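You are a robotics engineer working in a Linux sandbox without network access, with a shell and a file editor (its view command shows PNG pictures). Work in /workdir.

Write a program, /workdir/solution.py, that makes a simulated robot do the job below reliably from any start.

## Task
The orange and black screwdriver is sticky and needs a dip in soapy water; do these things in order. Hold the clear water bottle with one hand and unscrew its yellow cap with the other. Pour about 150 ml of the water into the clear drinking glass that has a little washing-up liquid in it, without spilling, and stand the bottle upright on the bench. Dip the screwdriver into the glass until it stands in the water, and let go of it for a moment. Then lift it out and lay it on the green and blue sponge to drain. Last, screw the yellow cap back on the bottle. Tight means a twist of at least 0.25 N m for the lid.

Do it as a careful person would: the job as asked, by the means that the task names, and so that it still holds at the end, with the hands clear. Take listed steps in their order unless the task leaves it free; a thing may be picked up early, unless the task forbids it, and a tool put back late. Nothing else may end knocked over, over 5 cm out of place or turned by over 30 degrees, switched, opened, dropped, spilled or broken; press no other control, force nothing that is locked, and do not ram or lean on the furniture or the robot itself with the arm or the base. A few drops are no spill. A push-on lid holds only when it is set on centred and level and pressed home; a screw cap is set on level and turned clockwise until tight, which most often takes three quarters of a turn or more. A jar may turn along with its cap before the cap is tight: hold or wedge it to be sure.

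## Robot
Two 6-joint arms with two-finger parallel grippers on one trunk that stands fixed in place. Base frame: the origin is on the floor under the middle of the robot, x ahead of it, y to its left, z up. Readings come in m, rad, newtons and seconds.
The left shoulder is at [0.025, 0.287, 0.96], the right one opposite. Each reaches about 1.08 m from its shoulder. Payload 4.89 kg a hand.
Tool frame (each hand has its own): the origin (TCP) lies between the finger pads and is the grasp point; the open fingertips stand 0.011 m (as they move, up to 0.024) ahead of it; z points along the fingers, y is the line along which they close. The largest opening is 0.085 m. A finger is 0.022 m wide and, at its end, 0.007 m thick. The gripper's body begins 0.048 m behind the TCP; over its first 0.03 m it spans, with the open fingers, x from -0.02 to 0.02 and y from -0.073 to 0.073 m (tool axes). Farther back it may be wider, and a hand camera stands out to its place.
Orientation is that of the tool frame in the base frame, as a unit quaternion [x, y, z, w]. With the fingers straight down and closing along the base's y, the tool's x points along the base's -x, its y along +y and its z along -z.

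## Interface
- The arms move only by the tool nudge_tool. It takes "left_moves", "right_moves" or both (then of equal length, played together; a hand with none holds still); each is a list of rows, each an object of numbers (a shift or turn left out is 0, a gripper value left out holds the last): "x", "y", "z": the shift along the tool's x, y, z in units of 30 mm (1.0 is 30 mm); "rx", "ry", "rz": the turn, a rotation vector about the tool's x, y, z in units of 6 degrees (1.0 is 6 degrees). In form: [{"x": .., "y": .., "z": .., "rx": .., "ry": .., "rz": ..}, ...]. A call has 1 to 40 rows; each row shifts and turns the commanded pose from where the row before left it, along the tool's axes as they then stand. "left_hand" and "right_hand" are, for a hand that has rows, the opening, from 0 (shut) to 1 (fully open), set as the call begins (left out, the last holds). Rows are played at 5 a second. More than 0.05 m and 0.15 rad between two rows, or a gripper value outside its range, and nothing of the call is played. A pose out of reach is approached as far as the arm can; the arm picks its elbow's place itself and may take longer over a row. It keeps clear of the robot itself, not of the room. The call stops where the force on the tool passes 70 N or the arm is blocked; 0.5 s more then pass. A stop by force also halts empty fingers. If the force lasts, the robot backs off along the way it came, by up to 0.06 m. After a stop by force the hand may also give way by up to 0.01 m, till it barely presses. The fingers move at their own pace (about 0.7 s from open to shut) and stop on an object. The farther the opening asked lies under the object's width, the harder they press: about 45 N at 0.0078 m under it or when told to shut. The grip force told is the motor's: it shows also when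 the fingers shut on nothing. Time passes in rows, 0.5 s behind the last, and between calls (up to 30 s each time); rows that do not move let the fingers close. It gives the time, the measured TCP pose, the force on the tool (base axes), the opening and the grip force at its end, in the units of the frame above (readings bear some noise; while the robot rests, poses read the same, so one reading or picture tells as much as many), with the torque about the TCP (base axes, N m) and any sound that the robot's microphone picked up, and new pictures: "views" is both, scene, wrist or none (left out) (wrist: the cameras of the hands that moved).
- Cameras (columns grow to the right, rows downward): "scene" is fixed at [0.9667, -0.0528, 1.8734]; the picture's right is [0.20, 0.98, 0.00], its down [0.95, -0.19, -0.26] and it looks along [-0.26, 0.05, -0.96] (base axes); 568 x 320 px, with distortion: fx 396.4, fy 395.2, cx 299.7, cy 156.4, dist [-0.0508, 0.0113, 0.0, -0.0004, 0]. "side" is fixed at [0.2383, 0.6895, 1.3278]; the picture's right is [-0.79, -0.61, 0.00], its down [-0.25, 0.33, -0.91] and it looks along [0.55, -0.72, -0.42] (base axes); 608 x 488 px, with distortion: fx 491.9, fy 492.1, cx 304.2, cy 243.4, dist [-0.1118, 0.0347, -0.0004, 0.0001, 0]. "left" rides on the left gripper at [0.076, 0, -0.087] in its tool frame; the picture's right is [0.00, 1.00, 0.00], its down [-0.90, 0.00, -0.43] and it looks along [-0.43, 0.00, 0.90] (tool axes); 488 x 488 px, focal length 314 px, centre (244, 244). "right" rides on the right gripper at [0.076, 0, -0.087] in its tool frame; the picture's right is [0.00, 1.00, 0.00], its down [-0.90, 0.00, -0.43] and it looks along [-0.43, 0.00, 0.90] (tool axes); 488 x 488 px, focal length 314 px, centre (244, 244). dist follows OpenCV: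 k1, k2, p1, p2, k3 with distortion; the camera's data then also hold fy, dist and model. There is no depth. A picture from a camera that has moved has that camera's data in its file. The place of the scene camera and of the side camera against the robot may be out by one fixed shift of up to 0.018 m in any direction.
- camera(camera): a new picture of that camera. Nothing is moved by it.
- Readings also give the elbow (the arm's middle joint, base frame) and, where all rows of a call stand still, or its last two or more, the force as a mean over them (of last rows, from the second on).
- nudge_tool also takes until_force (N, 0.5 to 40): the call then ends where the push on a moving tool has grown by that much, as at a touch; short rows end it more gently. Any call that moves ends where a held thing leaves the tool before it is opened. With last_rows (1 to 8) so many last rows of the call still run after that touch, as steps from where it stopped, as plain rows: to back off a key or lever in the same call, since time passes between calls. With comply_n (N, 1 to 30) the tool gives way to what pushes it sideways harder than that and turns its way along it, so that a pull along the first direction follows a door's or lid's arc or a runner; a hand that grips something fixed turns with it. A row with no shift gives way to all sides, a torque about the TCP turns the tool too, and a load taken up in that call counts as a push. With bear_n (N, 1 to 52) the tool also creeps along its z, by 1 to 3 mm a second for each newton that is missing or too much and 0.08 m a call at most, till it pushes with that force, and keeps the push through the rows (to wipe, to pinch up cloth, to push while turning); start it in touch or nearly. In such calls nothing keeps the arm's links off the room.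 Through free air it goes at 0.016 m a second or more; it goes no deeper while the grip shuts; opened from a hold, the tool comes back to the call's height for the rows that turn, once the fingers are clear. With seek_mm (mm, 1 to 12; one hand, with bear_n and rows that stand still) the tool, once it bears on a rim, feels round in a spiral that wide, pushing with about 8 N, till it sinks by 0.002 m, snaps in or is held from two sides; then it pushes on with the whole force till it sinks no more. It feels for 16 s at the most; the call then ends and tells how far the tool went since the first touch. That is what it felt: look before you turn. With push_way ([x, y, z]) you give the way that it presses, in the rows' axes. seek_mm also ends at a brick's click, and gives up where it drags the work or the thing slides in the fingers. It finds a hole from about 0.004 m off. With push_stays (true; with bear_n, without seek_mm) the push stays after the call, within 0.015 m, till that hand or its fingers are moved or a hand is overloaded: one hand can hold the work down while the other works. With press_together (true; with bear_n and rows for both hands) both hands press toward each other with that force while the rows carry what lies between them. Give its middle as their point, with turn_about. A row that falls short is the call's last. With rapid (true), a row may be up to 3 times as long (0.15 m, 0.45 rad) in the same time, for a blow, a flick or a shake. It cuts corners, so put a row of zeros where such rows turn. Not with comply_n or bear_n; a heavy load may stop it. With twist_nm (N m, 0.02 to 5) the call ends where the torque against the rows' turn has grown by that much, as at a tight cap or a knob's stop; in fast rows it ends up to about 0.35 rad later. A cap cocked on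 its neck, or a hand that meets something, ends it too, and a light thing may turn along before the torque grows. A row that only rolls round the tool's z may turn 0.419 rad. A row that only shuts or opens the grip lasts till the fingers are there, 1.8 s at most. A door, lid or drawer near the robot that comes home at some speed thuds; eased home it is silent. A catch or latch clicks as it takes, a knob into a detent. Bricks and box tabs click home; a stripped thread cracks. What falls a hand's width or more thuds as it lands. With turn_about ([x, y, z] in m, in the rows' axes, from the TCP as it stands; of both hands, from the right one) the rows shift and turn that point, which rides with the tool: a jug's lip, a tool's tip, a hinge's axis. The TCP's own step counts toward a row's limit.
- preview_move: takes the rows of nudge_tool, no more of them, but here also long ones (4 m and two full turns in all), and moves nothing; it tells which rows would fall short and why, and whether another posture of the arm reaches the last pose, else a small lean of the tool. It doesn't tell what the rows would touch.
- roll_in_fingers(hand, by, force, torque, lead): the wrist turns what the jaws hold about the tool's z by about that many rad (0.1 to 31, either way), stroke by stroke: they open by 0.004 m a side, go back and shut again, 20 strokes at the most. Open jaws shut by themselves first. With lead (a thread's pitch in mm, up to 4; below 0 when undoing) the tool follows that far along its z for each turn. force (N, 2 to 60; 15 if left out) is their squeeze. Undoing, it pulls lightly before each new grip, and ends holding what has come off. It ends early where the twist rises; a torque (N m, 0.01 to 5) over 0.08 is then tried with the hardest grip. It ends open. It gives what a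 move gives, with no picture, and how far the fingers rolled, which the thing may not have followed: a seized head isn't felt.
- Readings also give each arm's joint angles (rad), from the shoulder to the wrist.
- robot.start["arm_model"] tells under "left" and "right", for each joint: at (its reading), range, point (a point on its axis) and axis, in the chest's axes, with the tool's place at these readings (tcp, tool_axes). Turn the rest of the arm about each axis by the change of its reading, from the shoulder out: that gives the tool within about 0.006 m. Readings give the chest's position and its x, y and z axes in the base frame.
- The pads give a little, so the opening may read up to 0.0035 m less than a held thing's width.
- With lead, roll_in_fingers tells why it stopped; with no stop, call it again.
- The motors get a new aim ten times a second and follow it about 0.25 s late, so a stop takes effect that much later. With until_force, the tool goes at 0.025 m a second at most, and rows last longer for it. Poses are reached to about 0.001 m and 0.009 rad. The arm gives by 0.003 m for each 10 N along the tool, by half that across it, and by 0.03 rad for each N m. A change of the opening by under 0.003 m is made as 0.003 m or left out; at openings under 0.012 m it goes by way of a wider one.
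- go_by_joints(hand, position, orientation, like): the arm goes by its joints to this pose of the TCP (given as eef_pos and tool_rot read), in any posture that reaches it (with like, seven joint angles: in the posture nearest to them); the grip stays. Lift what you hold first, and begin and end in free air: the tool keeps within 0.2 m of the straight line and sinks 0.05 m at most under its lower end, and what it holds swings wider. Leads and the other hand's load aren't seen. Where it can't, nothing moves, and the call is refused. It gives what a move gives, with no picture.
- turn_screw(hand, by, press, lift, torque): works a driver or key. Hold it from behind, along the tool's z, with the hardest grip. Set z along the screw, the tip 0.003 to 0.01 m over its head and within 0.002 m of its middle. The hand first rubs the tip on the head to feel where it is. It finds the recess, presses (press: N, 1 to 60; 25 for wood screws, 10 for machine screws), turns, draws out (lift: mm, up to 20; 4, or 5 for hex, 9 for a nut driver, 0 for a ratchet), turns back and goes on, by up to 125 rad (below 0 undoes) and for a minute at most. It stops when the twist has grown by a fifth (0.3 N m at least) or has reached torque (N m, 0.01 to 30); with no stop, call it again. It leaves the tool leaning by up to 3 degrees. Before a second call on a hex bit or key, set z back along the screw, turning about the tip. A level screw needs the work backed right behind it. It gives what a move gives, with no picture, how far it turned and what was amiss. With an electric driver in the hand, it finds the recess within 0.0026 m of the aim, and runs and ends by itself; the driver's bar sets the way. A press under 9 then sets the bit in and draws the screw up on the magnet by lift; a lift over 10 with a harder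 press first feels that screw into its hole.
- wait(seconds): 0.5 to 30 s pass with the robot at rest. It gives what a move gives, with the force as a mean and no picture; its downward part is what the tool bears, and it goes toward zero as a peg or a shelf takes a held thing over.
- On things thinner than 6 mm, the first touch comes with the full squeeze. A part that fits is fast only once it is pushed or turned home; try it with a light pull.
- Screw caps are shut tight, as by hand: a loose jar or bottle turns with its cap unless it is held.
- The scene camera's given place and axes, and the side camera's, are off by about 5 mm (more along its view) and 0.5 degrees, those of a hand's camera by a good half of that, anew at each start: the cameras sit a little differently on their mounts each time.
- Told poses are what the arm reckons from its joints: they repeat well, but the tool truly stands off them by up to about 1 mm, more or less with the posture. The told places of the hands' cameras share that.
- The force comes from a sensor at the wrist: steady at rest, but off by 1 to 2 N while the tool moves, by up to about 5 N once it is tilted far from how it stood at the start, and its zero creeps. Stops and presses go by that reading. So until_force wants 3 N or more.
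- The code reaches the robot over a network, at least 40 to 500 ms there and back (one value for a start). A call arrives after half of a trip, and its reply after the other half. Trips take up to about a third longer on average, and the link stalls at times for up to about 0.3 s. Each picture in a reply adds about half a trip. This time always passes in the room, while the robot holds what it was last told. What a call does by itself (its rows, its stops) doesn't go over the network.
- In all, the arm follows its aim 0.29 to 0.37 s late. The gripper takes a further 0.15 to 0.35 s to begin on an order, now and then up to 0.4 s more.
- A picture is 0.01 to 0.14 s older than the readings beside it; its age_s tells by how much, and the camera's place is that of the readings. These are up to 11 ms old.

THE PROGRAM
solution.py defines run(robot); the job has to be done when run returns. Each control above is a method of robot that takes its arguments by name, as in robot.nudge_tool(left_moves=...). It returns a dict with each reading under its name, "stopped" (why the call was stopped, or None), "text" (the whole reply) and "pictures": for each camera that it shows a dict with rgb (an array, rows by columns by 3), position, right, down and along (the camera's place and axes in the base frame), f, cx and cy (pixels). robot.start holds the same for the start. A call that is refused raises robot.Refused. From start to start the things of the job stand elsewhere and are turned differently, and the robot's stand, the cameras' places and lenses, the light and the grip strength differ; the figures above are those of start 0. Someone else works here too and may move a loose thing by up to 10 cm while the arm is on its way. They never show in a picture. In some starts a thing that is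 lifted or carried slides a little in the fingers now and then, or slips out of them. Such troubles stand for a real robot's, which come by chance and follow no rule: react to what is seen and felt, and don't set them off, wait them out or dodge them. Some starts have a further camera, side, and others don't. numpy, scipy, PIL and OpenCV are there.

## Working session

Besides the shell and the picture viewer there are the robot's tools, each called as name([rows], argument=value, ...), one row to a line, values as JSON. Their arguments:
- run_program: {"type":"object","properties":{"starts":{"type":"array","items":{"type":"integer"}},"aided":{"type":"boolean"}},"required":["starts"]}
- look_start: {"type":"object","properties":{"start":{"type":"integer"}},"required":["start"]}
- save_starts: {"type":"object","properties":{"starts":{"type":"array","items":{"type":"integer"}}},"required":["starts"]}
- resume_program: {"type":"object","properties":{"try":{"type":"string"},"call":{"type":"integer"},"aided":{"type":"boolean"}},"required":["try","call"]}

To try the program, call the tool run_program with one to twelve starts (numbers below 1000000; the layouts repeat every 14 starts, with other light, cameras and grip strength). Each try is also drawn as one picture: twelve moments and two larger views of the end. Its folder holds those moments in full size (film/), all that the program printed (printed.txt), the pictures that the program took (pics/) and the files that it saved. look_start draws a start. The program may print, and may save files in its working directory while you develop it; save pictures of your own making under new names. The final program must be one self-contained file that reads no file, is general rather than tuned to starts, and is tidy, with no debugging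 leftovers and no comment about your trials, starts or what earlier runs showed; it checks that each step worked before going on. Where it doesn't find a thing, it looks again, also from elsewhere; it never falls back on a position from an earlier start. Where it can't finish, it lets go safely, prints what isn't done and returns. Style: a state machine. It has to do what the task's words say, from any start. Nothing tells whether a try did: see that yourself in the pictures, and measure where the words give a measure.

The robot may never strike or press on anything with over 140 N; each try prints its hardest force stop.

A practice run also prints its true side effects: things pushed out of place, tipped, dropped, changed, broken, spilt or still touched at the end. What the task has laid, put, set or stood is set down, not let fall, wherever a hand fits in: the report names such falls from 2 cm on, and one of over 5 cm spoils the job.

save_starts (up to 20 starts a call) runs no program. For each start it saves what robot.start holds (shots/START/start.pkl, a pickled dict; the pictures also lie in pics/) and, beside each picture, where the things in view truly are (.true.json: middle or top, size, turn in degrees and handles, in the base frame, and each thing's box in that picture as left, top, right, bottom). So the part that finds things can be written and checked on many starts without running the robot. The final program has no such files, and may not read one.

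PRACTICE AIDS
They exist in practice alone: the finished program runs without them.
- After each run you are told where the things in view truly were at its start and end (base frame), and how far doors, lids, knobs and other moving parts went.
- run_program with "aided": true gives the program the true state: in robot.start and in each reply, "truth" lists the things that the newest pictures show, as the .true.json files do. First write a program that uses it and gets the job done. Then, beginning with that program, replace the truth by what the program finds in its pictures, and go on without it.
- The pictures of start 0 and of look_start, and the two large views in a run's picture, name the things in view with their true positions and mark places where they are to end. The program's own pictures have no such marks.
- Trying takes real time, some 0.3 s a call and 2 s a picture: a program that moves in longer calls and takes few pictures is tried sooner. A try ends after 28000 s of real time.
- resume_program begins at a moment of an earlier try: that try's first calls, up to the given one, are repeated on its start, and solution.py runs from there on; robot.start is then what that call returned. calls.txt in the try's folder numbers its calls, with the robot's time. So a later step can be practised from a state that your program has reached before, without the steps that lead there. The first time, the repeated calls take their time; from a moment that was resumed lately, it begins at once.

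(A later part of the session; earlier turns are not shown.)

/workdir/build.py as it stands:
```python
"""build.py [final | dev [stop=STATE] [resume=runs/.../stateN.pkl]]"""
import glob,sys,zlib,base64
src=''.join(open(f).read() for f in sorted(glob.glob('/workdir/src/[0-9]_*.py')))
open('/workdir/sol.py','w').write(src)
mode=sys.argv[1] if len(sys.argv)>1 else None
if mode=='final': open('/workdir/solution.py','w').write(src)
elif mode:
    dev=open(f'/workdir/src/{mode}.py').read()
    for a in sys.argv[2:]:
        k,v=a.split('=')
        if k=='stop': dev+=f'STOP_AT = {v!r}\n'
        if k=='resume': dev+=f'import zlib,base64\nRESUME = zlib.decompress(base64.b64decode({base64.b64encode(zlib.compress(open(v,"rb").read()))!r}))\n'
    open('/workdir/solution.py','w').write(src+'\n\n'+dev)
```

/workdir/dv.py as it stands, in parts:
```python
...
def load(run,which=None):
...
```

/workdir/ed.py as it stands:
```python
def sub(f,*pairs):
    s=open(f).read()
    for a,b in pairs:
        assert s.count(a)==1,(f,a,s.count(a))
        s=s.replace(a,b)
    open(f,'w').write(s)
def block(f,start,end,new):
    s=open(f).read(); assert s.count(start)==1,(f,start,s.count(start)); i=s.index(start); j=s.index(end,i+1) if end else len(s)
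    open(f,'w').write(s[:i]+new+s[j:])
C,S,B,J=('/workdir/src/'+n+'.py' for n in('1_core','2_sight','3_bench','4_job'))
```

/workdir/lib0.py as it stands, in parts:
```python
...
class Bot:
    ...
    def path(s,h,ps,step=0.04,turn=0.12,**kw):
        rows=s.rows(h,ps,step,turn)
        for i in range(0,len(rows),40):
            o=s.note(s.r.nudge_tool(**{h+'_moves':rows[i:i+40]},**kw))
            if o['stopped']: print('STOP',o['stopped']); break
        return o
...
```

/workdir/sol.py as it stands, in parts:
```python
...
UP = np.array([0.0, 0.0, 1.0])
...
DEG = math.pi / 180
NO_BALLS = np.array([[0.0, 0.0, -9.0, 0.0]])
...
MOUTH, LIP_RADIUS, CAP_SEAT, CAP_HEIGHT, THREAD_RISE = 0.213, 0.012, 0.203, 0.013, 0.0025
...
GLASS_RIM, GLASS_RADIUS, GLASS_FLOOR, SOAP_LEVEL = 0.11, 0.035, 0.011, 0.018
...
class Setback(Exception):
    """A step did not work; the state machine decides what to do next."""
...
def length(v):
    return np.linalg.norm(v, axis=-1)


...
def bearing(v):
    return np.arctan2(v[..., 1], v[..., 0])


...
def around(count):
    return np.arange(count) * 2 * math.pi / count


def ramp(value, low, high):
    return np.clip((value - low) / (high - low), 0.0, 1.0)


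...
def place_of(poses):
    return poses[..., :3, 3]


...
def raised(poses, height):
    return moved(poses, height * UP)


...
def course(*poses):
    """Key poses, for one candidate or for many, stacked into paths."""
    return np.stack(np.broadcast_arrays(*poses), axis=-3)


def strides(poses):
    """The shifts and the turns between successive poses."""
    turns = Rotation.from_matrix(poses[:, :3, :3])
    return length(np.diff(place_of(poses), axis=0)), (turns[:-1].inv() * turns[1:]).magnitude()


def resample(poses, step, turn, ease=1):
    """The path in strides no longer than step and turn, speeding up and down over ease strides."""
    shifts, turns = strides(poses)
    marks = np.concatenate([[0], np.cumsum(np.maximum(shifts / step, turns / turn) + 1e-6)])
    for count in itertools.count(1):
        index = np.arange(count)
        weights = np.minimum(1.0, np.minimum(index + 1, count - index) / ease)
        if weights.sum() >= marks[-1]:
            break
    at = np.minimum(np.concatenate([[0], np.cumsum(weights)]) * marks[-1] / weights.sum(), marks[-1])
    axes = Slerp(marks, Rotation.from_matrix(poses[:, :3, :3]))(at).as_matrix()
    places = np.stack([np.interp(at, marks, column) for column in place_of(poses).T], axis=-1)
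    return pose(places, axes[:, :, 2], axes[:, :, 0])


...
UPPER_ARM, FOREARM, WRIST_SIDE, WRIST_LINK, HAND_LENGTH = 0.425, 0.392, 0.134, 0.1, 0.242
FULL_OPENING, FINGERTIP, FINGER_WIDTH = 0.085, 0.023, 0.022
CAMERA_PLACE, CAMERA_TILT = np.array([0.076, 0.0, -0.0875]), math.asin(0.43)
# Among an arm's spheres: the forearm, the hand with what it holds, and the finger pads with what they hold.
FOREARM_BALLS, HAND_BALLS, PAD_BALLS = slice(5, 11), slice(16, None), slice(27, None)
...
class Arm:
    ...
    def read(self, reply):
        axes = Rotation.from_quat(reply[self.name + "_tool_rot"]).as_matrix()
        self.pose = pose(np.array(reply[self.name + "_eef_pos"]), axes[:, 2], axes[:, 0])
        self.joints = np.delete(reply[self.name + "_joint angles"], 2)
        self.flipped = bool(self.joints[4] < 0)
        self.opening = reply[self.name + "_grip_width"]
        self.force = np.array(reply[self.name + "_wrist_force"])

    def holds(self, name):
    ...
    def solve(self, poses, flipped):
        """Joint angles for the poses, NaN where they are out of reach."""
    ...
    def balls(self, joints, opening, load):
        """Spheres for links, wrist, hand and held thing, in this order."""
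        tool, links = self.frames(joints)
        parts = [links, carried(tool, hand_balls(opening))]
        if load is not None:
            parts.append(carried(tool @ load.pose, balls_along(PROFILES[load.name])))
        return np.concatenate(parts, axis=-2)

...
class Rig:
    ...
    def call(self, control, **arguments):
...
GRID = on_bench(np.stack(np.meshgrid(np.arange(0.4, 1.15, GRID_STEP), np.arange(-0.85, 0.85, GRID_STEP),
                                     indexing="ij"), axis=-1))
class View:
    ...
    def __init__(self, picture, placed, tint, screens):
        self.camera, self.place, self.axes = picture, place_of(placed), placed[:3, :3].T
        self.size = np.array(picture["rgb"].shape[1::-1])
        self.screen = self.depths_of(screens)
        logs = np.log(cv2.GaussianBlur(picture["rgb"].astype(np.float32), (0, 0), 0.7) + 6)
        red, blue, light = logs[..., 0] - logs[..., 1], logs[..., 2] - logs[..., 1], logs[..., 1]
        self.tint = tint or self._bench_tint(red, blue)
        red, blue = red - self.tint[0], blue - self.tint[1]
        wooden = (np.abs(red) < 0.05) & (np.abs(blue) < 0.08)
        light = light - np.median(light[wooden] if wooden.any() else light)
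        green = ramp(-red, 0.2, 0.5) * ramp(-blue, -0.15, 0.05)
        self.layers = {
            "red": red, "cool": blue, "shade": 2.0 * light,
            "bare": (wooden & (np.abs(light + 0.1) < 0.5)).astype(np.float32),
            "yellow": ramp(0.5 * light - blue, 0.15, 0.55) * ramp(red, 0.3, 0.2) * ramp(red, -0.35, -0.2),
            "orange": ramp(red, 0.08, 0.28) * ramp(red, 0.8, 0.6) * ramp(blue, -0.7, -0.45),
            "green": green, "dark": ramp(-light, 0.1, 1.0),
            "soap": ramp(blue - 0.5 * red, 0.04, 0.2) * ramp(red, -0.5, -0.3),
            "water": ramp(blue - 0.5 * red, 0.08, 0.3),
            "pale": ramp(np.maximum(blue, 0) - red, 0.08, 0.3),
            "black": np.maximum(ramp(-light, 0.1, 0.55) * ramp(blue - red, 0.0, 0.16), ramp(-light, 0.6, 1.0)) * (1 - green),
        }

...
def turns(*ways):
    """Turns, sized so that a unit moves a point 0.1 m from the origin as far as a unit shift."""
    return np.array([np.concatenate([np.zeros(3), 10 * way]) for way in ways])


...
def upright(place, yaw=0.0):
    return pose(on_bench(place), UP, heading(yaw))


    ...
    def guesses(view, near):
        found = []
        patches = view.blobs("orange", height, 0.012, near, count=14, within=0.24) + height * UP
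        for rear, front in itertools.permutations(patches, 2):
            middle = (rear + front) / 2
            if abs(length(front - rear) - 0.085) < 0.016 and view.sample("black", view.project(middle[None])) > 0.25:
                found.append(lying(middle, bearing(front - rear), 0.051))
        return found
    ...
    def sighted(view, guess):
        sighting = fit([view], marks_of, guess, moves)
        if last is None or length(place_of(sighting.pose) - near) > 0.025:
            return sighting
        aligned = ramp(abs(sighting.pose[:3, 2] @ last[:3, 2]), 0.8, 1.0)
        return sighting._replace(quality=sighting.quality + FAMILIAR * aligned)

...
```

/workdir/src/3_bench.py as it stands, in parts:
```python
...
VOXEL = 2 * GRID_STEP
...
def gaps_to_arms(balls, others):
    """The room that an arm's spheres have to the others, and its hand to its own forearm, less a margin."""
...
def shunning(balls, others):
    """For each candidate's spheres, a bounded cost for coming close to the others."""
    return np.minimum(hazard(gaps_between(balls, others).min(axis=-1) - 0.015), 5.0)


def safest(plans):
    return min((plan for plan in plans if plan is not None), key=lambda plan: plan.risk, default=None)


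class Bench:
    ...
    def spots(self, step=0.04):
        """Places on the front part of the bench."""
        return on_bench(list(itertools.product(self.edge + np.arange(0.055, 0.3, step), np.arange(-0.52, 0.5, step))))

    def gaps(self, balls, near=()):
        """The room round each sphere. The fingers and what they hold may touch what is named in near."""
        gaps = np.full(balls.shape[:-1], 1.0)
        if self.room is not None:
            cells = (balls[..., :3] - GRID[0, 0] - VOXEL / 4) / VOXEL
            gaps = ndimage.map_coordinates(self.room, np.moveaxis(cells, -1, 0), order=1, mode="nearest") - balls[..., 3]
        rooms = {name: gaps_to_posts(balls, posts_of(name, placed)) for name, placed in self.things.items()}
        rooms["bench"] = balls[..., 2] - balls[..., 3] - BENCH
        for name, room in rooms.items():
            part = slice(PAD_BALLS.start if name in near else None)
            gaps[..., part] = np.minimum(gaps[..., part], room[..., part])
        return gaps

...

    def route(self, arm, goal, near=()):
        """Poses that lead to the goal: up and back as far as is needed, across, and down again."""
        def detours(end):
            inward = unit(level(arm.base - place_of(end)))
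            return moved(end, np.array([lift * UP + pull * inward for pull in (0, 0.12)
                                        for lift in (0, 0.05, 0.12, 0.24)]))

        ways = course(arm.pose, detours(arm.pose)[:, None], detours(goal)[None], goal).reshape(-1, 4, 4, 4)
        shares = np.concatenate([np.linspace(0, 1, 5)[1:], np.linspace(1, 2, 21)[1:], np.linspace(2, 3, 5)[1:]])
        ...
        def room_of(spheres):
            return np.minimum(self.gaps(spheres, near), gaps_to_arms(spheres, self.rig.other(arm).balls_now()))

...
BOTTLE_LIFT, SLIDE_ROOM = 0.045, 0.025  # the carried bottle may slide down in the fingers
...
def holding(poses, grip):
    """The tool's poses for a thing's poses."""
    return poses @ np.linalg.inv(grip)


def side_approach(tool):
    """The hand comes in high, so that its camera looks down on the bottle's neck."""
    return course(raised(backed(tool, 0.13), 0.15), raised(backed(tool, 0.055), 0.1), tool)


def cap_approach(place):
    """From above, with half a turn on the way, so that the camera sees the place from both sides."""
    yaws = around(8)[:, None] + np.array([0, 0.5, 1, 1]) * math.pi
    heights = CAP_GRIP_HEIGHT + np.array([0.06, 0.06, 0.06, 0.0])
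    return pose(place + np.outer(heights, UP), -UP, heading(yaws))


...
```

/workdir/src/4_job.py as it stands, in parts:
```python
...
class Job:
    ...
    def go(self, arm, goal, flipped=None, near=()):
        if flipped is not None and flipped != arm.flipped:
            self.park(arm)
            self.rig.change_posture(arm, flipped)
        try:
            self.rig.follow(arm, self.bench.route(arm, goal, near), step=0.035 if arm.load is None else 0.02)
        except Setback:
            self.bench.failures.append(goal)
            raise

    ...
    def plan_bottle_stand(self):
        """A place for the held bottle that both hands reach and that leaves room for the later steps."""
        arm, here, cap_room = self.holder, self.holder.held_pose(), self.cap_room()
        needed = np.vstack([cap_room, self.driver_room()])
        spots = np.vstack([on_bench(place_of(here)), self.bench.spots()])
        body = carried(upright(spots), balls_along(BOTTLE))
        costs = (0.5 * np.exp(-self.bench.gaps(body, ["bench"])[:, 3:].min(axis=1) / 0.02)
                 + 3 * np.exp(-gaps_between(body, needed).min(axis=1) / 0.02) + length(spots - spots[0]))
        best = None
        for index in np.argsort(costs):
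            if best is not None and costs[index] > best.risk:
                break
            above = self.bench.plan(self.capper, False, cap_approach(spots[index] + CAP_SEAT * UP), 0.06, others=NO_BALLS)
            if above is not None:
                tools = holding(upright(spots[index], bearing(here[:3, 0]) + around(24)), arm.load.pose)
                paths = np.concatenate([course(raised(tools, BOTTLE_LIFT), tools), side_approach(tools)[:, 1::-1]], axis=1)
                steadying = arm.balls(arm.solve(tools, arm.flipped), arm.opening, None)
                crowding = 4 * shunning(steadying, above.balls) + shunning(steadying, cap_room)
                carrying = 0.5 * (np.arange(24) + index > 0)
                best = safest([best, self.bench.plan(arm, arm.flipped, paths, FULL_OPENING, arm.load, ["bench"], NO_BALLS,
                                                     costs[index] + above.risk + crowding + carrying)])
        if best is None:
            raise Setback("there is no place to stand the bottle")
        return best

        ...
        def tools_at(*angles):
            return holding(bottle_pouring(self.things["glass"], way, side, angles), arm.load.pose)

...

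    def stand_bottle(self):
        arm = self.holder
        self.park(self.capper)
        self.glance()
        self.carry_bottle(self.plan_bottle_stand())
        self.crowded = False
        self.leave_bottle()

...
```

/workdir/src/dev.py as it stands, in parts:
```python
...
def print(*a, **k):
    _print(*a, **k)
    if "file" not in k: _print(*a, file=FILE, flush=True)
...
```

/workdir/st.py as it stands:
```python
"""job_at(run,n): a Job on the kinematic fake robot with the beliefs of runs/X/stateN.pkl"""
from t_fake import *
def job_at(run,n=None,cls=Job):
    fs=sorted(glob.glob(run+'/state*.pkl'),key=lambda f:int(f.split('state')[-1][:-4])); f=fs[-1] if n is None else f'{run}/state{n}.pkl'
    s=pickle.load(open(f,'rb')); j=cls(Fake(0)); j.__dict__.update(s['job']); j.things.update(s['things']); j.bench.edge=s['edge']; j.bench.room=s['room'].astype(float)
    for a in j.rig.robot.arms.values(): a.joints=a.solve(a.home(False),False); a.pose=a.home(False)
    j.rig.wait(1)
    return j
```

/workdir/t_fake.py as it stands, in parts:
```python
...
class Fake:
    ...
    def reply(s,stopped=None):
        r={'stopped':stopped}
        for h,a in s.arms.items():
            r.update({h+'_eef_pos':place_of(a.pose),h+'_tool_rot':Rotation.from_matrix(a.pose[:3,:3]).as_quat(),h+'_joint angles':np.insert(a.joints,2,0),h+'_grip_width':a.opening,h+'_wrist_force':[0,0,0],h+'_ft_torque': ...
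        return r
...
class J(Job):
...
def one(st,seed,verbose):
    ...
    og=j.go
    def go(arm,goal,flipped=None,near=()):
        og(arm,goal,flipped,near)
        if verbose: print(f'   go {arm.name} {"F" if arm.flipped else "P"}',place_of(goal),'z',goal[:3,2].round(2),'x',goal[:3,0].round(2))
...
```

```bash
cd /workdir && awk 'length>120{print FILENAME":"FNR": "$0}' src/[0-9]*.py; python3 build.py; python3 - <<'E'
import ast,re,collections
s=open('/workdir/sol.py').read(); t=ast.parse(s)
names=collections.Counter(re.findall(r'[A-Za-z_]\w*',s))
for n in ast.walk(t):
    if isinstance(n,(ast.FunctionDef,ast.ClassDef)) and names[n.name]<2: print('def',n.name)
    if isinstance(n,ast.Name) and isinstance(n.ctx,ast.Store) and names[n.id]<2: print('name',n.id)
    if isinstance(n,ast.Attribute) and isinstance(n.ctx,ast.Store):
        if not any(isinstance(m,ast.Attribute) and m.attr==n.attr and isinstance(m.ctx,ast.Load) for m in ast.walk(t)): print('attr',n.attr)
    if isinstance(n,ast.FunctionDef):
        loads={m.id for m in ast.walk(n) if isinstance(m,ast.Name) and isinstance(m.ctx,ast.Load)}
        for m in ast.walk(n):
            if isinstance(m,ast.Name) and isinstance(m.ctx,ast.Store) and m.id not in loads and m.id!='_': print('local',n.name,m.id)
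        for a in n.args.args:
            if a.arg not in loads and a.arg!='self': print('arg',n.name,a.arg)
E
grep -n "near=()" src/4_job.py; grep -n "self.go(" src/4_job.py | grep -c near; python3 -m pyflakes sol.py 2>&1 | head
```

```text
src/1_core.py:338:             numbers = np.hstack([place_of(steps) / 0.03, Rotation.from_matrix(steps[:, :3, :3]).as_rotvec() / (6 * DEG)])
src/1_core.py:349:         self.call("nudge_tool", **{arm.name + "_moves": [{"x": 0}], arm.name + "_hand": min(1.0, opening / FULL_OPENING)})
src/2_sight.py:34:             "black": np.maximum(ramp(-light, 0.1, 0.55) * ramp(blue - red, 0.0, 0.16), ramp(-light, 0.6, 1.0)) * (1 - green),
src/2_sight.py:385:     sightings = [[sighted(view, guess) for guess in guesses(view, near) + [last] if guess is not None] for view in views]
src/3_bench.py:89:             gaps = ndimage.map_coordinates(self.room, np.moveaxis(cells, -1, 0), order=1, mode="nearest") - balls[..., 3]
src/3_bench.py:260:     floor = BOTTLE_LIFT - SLIDE_ROOM + (GLASS_RIM - 0.008) * ramp(ahead - short, -GLASS_RADIUS - 0.025, -GLASS_RADIUS - 0.012)
src/4_job.py:277:         sight_lines = np.insert(target + np.array([-0.7, -0.4])[:, None] * distance * alongs[:, None], 3, 0.015, axis=-1)
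src/4_job.py:431:             above = self.bench.plan(self.capper, False, cap_approach(spots[index] + CAP_SEAT * UP), 0.06, others=NO_BALLS)
src/4_job.py:434:                 paths = np.concatenate([course(raised(tools, BOTTLE_LIFT), tools), side_approach(tools)[:, 1::-1]], axis=1)
src/4_job.py:438:                 best = safest([best, self.bench.plan(arm, arm.flipped, paths, FULL_OPENING, arm.load, ["bench"], NO_BALLS,
src/4_job.py:503:         costs = 3 * crowding + np.exp(-(spots[:, 0] - self.bench.edge) / 0.05) + 0.3 * length(spots - place_of(arm.pose))
src/4_job.py:584:         planned, sweep = self.things["glass"], arm.balls(arm.solve(tools_at(*tilts), arm.flipped), arm.opening, arm.load)
local stand_bottle arm
attr force
143:    def go(self, arm, goal, flipped=None, near=()):
0
python3.13: No module named pyflakes
```

```bash
cd /workdir && grep -n "\.force\|route\|\.go\b\|near" src/dev.py t_fake.py dv.py st.py | head -20; cat > v/e2.py <<'E'
import sys; sys.path.insert(0,'/workdir')
from ed import *
sub(C,('''            numbers = np.hstack([place_of(steps) / 0.03, Rotation.from_matrix(steps[:, :3, :3]).as_rotvec() / (6 * DEG)])
''','''            turns = Rotation.from_matrix(steps[:, :3, :3]).as_rotvec()
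            numbers = np.hstack([place_of(steps) / ROW_SHIFT, turns / ROW_TURN])
'''),
('''        self.call("nudge_tool", **{arm.name + "_moves": [{"x": 0}], arm.name + "_hand": min(1.0, opening / FULL_OPENING)})
''','''        share = min(1.0, opening / FULL_OPENING)
        self.call("nudge_tool", **{arm.name + "_moves": [{"x": 0}], arm.name + "_hand": share})
'''),
('''FULL_OPENING, FINGERTIP, FINGER_WIDTH = 0.085, 0.023, 0.022
''','''FULL_OPENING, FINGERTIP, FINGER_WIDTH = 0.085, 0.023, 0.022
ROW_SHIFT, ROW_TURN = 0.03, 6 * DEG  # the units of nudge_tool's rows
'''),
('''        self.force = np.array(reply[self.name + "_wrist_force"])
''',''),
('''    turns = Rotation.from_matrix(poses[:, :3, :3])
    return length(np.diff(place_of(poses), axis=0)), (turns[:-1].inv() * turns[1:]).magnitude()
''','''    axes = Rotation.from_matrix(poses[:, :3, :3])
    return length(np.diff(place_of(poses), axis=0)), (axes[:-1].inv() * axes[1:]).magnitude()
'''),
('''    shifts, turns = strides(poses)
    marks = np.concatenate([[0], np.cumsum(np.maximum(shifts / step, turns / turn) + 1e-6)])
''','''    distances, angles = strides(poses)
    marks = np.concatenate([[0], np.cumsum(np.maximum(distances / step, angles / turn) + 1e-6)])
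'''),
('''            turns = Rotation.from_matrix(steps[:, :3, :3]).as_rotvec()
            numbers = np.hstack([place_of(steps) / ROW_SHIFT, turns / ROW_TURN])
''','''            rotations = Rotation.from_matrix(steps[:, :3, :3]).as_rotvec()
            numbers = np.hstack([place_of(steps) / ROW_SHIFT, rotations / ROW_TURN])
'''))
sub(S,('''        green = ramp(-red, 0.2, 0.5) * ramp(-blue, -0.15, 0.05)
''','''        green = ramp(-red, 0.2, 0.5) * ramp(-blue, -0.15, 0.05)
        grey = ramp(-light, 0.1, 0.55) * ramp(blue - red, 0.0, 0.16)
'''),
('np.maximum(ramp(-light, 0.1, 0.55) * ramp(blue - red, 0.0, 0.16), ramp(-light, 0.6, 1.0))','np.maximum(grey, ramp(-light, 0.6, 1.0))'),
('''    sightings = [[sighted(view, guess) for guess in guesses(view, near) + [last] if guess is not None] for view in views]
''','''    known = [] if last is None else [last]
    sightings = [[sighted(view, guess) for guess in guesses(view, near) + known] for view in views]
'''))
sub(B,('''            cells = (balls[..., :3] - GRID[0, 0] - VOXEL / 4) / VOXEL
            gaps = ndimage.map_coordinates(self.room, np.moveaxis(cells, -1, 0), order=1, mode="nearest") - balls[..., 3]
''','''            cells = np.moveaxis((balls[..., :3] - GRID[0, 0] - VOXEL / 4) / VOXEL, -1, 0)
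            gaps = ndimage.map_coordinates(self.room, cells, order=1, mode="nearest") - balls[..., 3]
'''),
('''    floor = BOTTLE_LIFT - SLIDE_ROOM + (GLASS_RIM - 0.008) * ramp(ahead - short, -GLASS_RADIUS - 0.025, -GLASS_RADIUS - 0.012)
''','''    over_glass = ramp(ahead - short, -GLASS_RADIUS - 0.025, -GLASS_RADIUS - 0.012)
    floor = BOTTLE_LIFT - SLIDE_ROOM + (GLASS_RIM - 0.008) * over_glass
'''),
('def route(self, arm, goal, near=()):','def route(self, arm, goal):'),
('np.minimum(self.gaps(spheres, near), gaps_to_arms(spheres','np.minimum(self.gaps(spheres), gaps_to_arms(spheres'))
sub(J,('def go(self, arm, goal, flipped=None, near=()):','def go(self, arm, goal, flipped=None):'),
('self.bench.route(arm, goal, near)','self.bench.route(arm, goal)'),
('''        sight_lines = np.insert(target + np.array([-0.7, -0.4])[:, None] * distance * alongs[:, None], 3, 0.015, axis=-1)
''','''        sight_lines = np.insert(target - distance * np.array([[0.7], [0.4]]) * alongs[:, None], 3, 0.015, axis=-1)
'''),
('''        costs = 3 * crowding + np.exp(-(spots[:, 0] - self.bench.edge) / 0.05) + 0.3 * length(spots - place_of(arm.pose))
''','''        near_edge = np.exp(-(spots[:, 0] - self.bench.edge) / 0.05)
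        costs = 3 * crowding + near_edge + 0.3 * length(spots - place_of(arm.pose))
'''),
('''        planned, sweep = self.things["glass"], arm.balls(arm.solve(tools_at(*tilts), arm.flipped), arm.opening, arm.load)
''','''        planned = self.things["glass"]
        sweep = arm.balls(arm.solve(tools_at(*tilts), arm.flipped), arm.opening, arm.load)
'''),
('''    def stand_bottle(self):
        arm = self.holder
''','''    def stand_bottle(self):
'''))
block(J,'            above = self.bench.plan(self.capper, False, cap_approach(spots[index]','        if best is None:\n            raise Setback("there is no place to stand','''            capping = cap_approach(spots[index] + CAP_SEAT * UP)
            above = self.bench.plan(self.capper, False, capping, 0.06, others=NO_BALLS)
            if above is not None:
                tools = holding(upright(spots[index], bearing(here[:3, 0]) + around(24)), arm.load.pose)
                leaving = side_approach(tools)[:, 1::-1]
                paths = np.concatenate([course(raised(tools, BOTTLE_LIFT), tools), leaving], axis=1)
                steadying = arm.balls(arm.solve(tools, arm.flipped), arm.opening, None)
                crowding = 4 * shunning(steadying, above.balls) + shunning(steadying, cap_room)
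                carrying = 0.5 * (np.arange(24) + index > 0)
                plan = self.bench.plan(arm, arm.flipped, paths, FULL_OPENING, arm.load, ["bench"], NO_BALLS,
                                       costs[index] + above.risk + crowding + carrying)
                best = safest([best, plan])
''')
E
python3 v/e2.py; sed -i 's/def go(arm,goal,flipped=None,near=()):/def go(arm,goal,flipped=None):/; s/og(arm,goal,flipped,near)/og(arm,goal,flipped)/' t_fake.py; awk 'length>120{print FILENAME":"FNR": "$0}' src/[0-9]*.py; cat src/dev.py | head -60
```

```text
t_fake.py:46:                    if (ndimage.map_coordinates(s.bench.room,cells.T,order=1,mode='nearest')-b[:,3]).min()>0.01: P=Q; break
t_fake.py:65:    og=j.go
t_fake.py:66:    def go(arm,goal,flipped=None,near=()):
t_fake.py:67:        og(arm,goal,flipped,near)
t_fake.py:69:    j.go=go
t_fake.py:76:                for fl in (False,True): why(j.bench,a[0],fl,a[1],a[2],a[0].load,k.get('near',()),k.get('others'))
dv.py:52:def why(bench,arm,flipped,paths,opening,load=None,near=(),others=None,n=4):
dv.py:58:    bench.things={}; G['clutter/bench']=bench.gaps(B,near); bench.things=th
dv.py:61:        if k in near: g[...,27:]=1
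# ---- development hooks (not part of the final program)
import pickle, time, traceback
np.set_printoptions(precision=4, suppress=True, linewidth=200)
STOP_AT = None
LOG = []
TRUE = {}
KEY = {"bottle": "water bottle", "glass": "drinking glass", "driver": "cross screwdriver", "sponge": "sponge", "cap": "lid"}
MID = {"bottle": 0.1065, "glass": 0.055, "driver": 0.102, "sponge": 0.016, "cap": 0.0065}
FILE = open("log.txt", "w")
JOB = []
def log(*a):
    print(*a, file=FILE, flush=True)
_print = print
def print(*a, **k):
    _print(*a, **k)
    if "file" not in k: _print(*a, file=FILE, flush=True)
NCALL = [0]
class Spy:
    def __init__(s, robot): s.r = robot; s.start = robot.start; s.Refused = robot.Refused
    def __getattr__(s, name):
        def f(**k):
            NCALL[0] += 1
            rep = getattr(s.r, name)(**k)
            if name == "camera":
                TRUE.clear()
                for t in rep.get("truth", []): TRUE[t["name"]] = t
                return rep
            h = k.get("hand") or ("left" if "left_moves" in k else "right")
            log(f"   #{NCALL[0]} t={rep['t']:.1f} {name} {h}", {a: (len(b) if isinstance(b, list) else b) for a, b in k.items() if a not in ("hand","position","orientation","like")},
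                np.round(rep[h + "_eef_pos"], 4), "F", np.round(rep[h + "_wrist_force"], 1), "w", rep[h + "_grip_width"], rep["stopped"] or "")
            if name == "roll_in_fingers": log("      ", {a: rep[a] for a in rep if a in ("fingers rolled", "strokes")}, rep[h + "_ft_torque"], rep["left_ft_torque"], rep["left_wrist_force"])
            extra = [l for l in rep["text"].split("\n") if any(w in l.lower() for w in ("sound", "heard", "short", "thud", "crack", "click"))]
            if extra: log("      TEXT", extra)
            return rep
        return f
_view = Eyes.view
def view(self, camera):
    v = _view(self, camera)
    j = JOB[0]
    LOG.append(dict(camera=camera, cam={k: x for k, x in v.camera.items() if k != "rgb"}, tint=v.tint, truth=dict(TRUE), things=dict(j.things),
                    screens=np.vstack([a.balls(a.joints, a.opening, None) for a in self.rig.arms]), state=j.next_state().name, surface=j.surface,
                    arms=[(a.pose, a.opening, a.load and tuple(a.load)) for a in self.rig.arms], capped=j.capped, rest=j.driver_rest, mounts=dict(self.mounts)))
    off = []
    for n, P, held in [(n, P, 0) for n, P in j.things.items()] + [(a.load.name, a.held_pose(), 1) for a in self.rig.arms if a.load]:
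        t = TRUE.get(KEY[n])
        if t:
            d = place_of(P) + MID[n] * P[:3, 2] - t["centre"]
            if length(d) > (0.004 if held else 0.008): off.append(f"OFF {'held ' * held}{n} {np.round(d * 1000)} tilt {t.get('tilt')} vs {math.acos(min(1, abs(P[2, 2]))) / DEG:.0f}")
    log(f"   view {len(LOG) - 1} {camera}", *off)
    pickle.dump(LOG, open("views.pkl", "wb"))
    return v
Eyes.view = view
def error(name, P):
    t = TRUE.get(KEY[name])
    if not t: return ""
    if name == "bottle" and t["tilt"] > 3: pass
    c = place_of(P) + {"bottle": 0.1065, "glass": 0.055, "driver": 0.102, "sponge": 0.016, "cap": 0.0065}[name] * P[:3, 2]
    return f"err {np.round((c - t['centre']) * 1000, 1)} tilt {t.get('tilt')}"
_locate = locate
def locate(views, guesses, marks, moves, last=None):
```

```bash
cd /workdir && export OMP_NUM_THREADS=1 && python3 build.py && cat fk.sh && (time python3 t_fuzz.py 0 56) 2>&1 | cut -c1-500
```

```text
#!/bin/bash
# fk.sh [seed]: dry run of all layouts, only problems and a count
export OMP_NUM_THREADS=1 OPENBLAS_NUM_THREADS=1
P=${1:+-p $1}
for i in 0 1 2 3; do python3 t_fake.py $P $(seq $i 4 13) > v/f$i.txt 2>&1 & done; wait
cat v/f[0-3].txt | grep -c " OK "; cat v/f[0-3].txt | grep -E "FAIL|setback|Error|File" | cut -c1-200
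56 ok of 56


real	6m11.325s
user	12m9.302s
sys	0m1.608s
```

```bash
cd /workdir && python3 build.py dev
```

```text
(no output)
```

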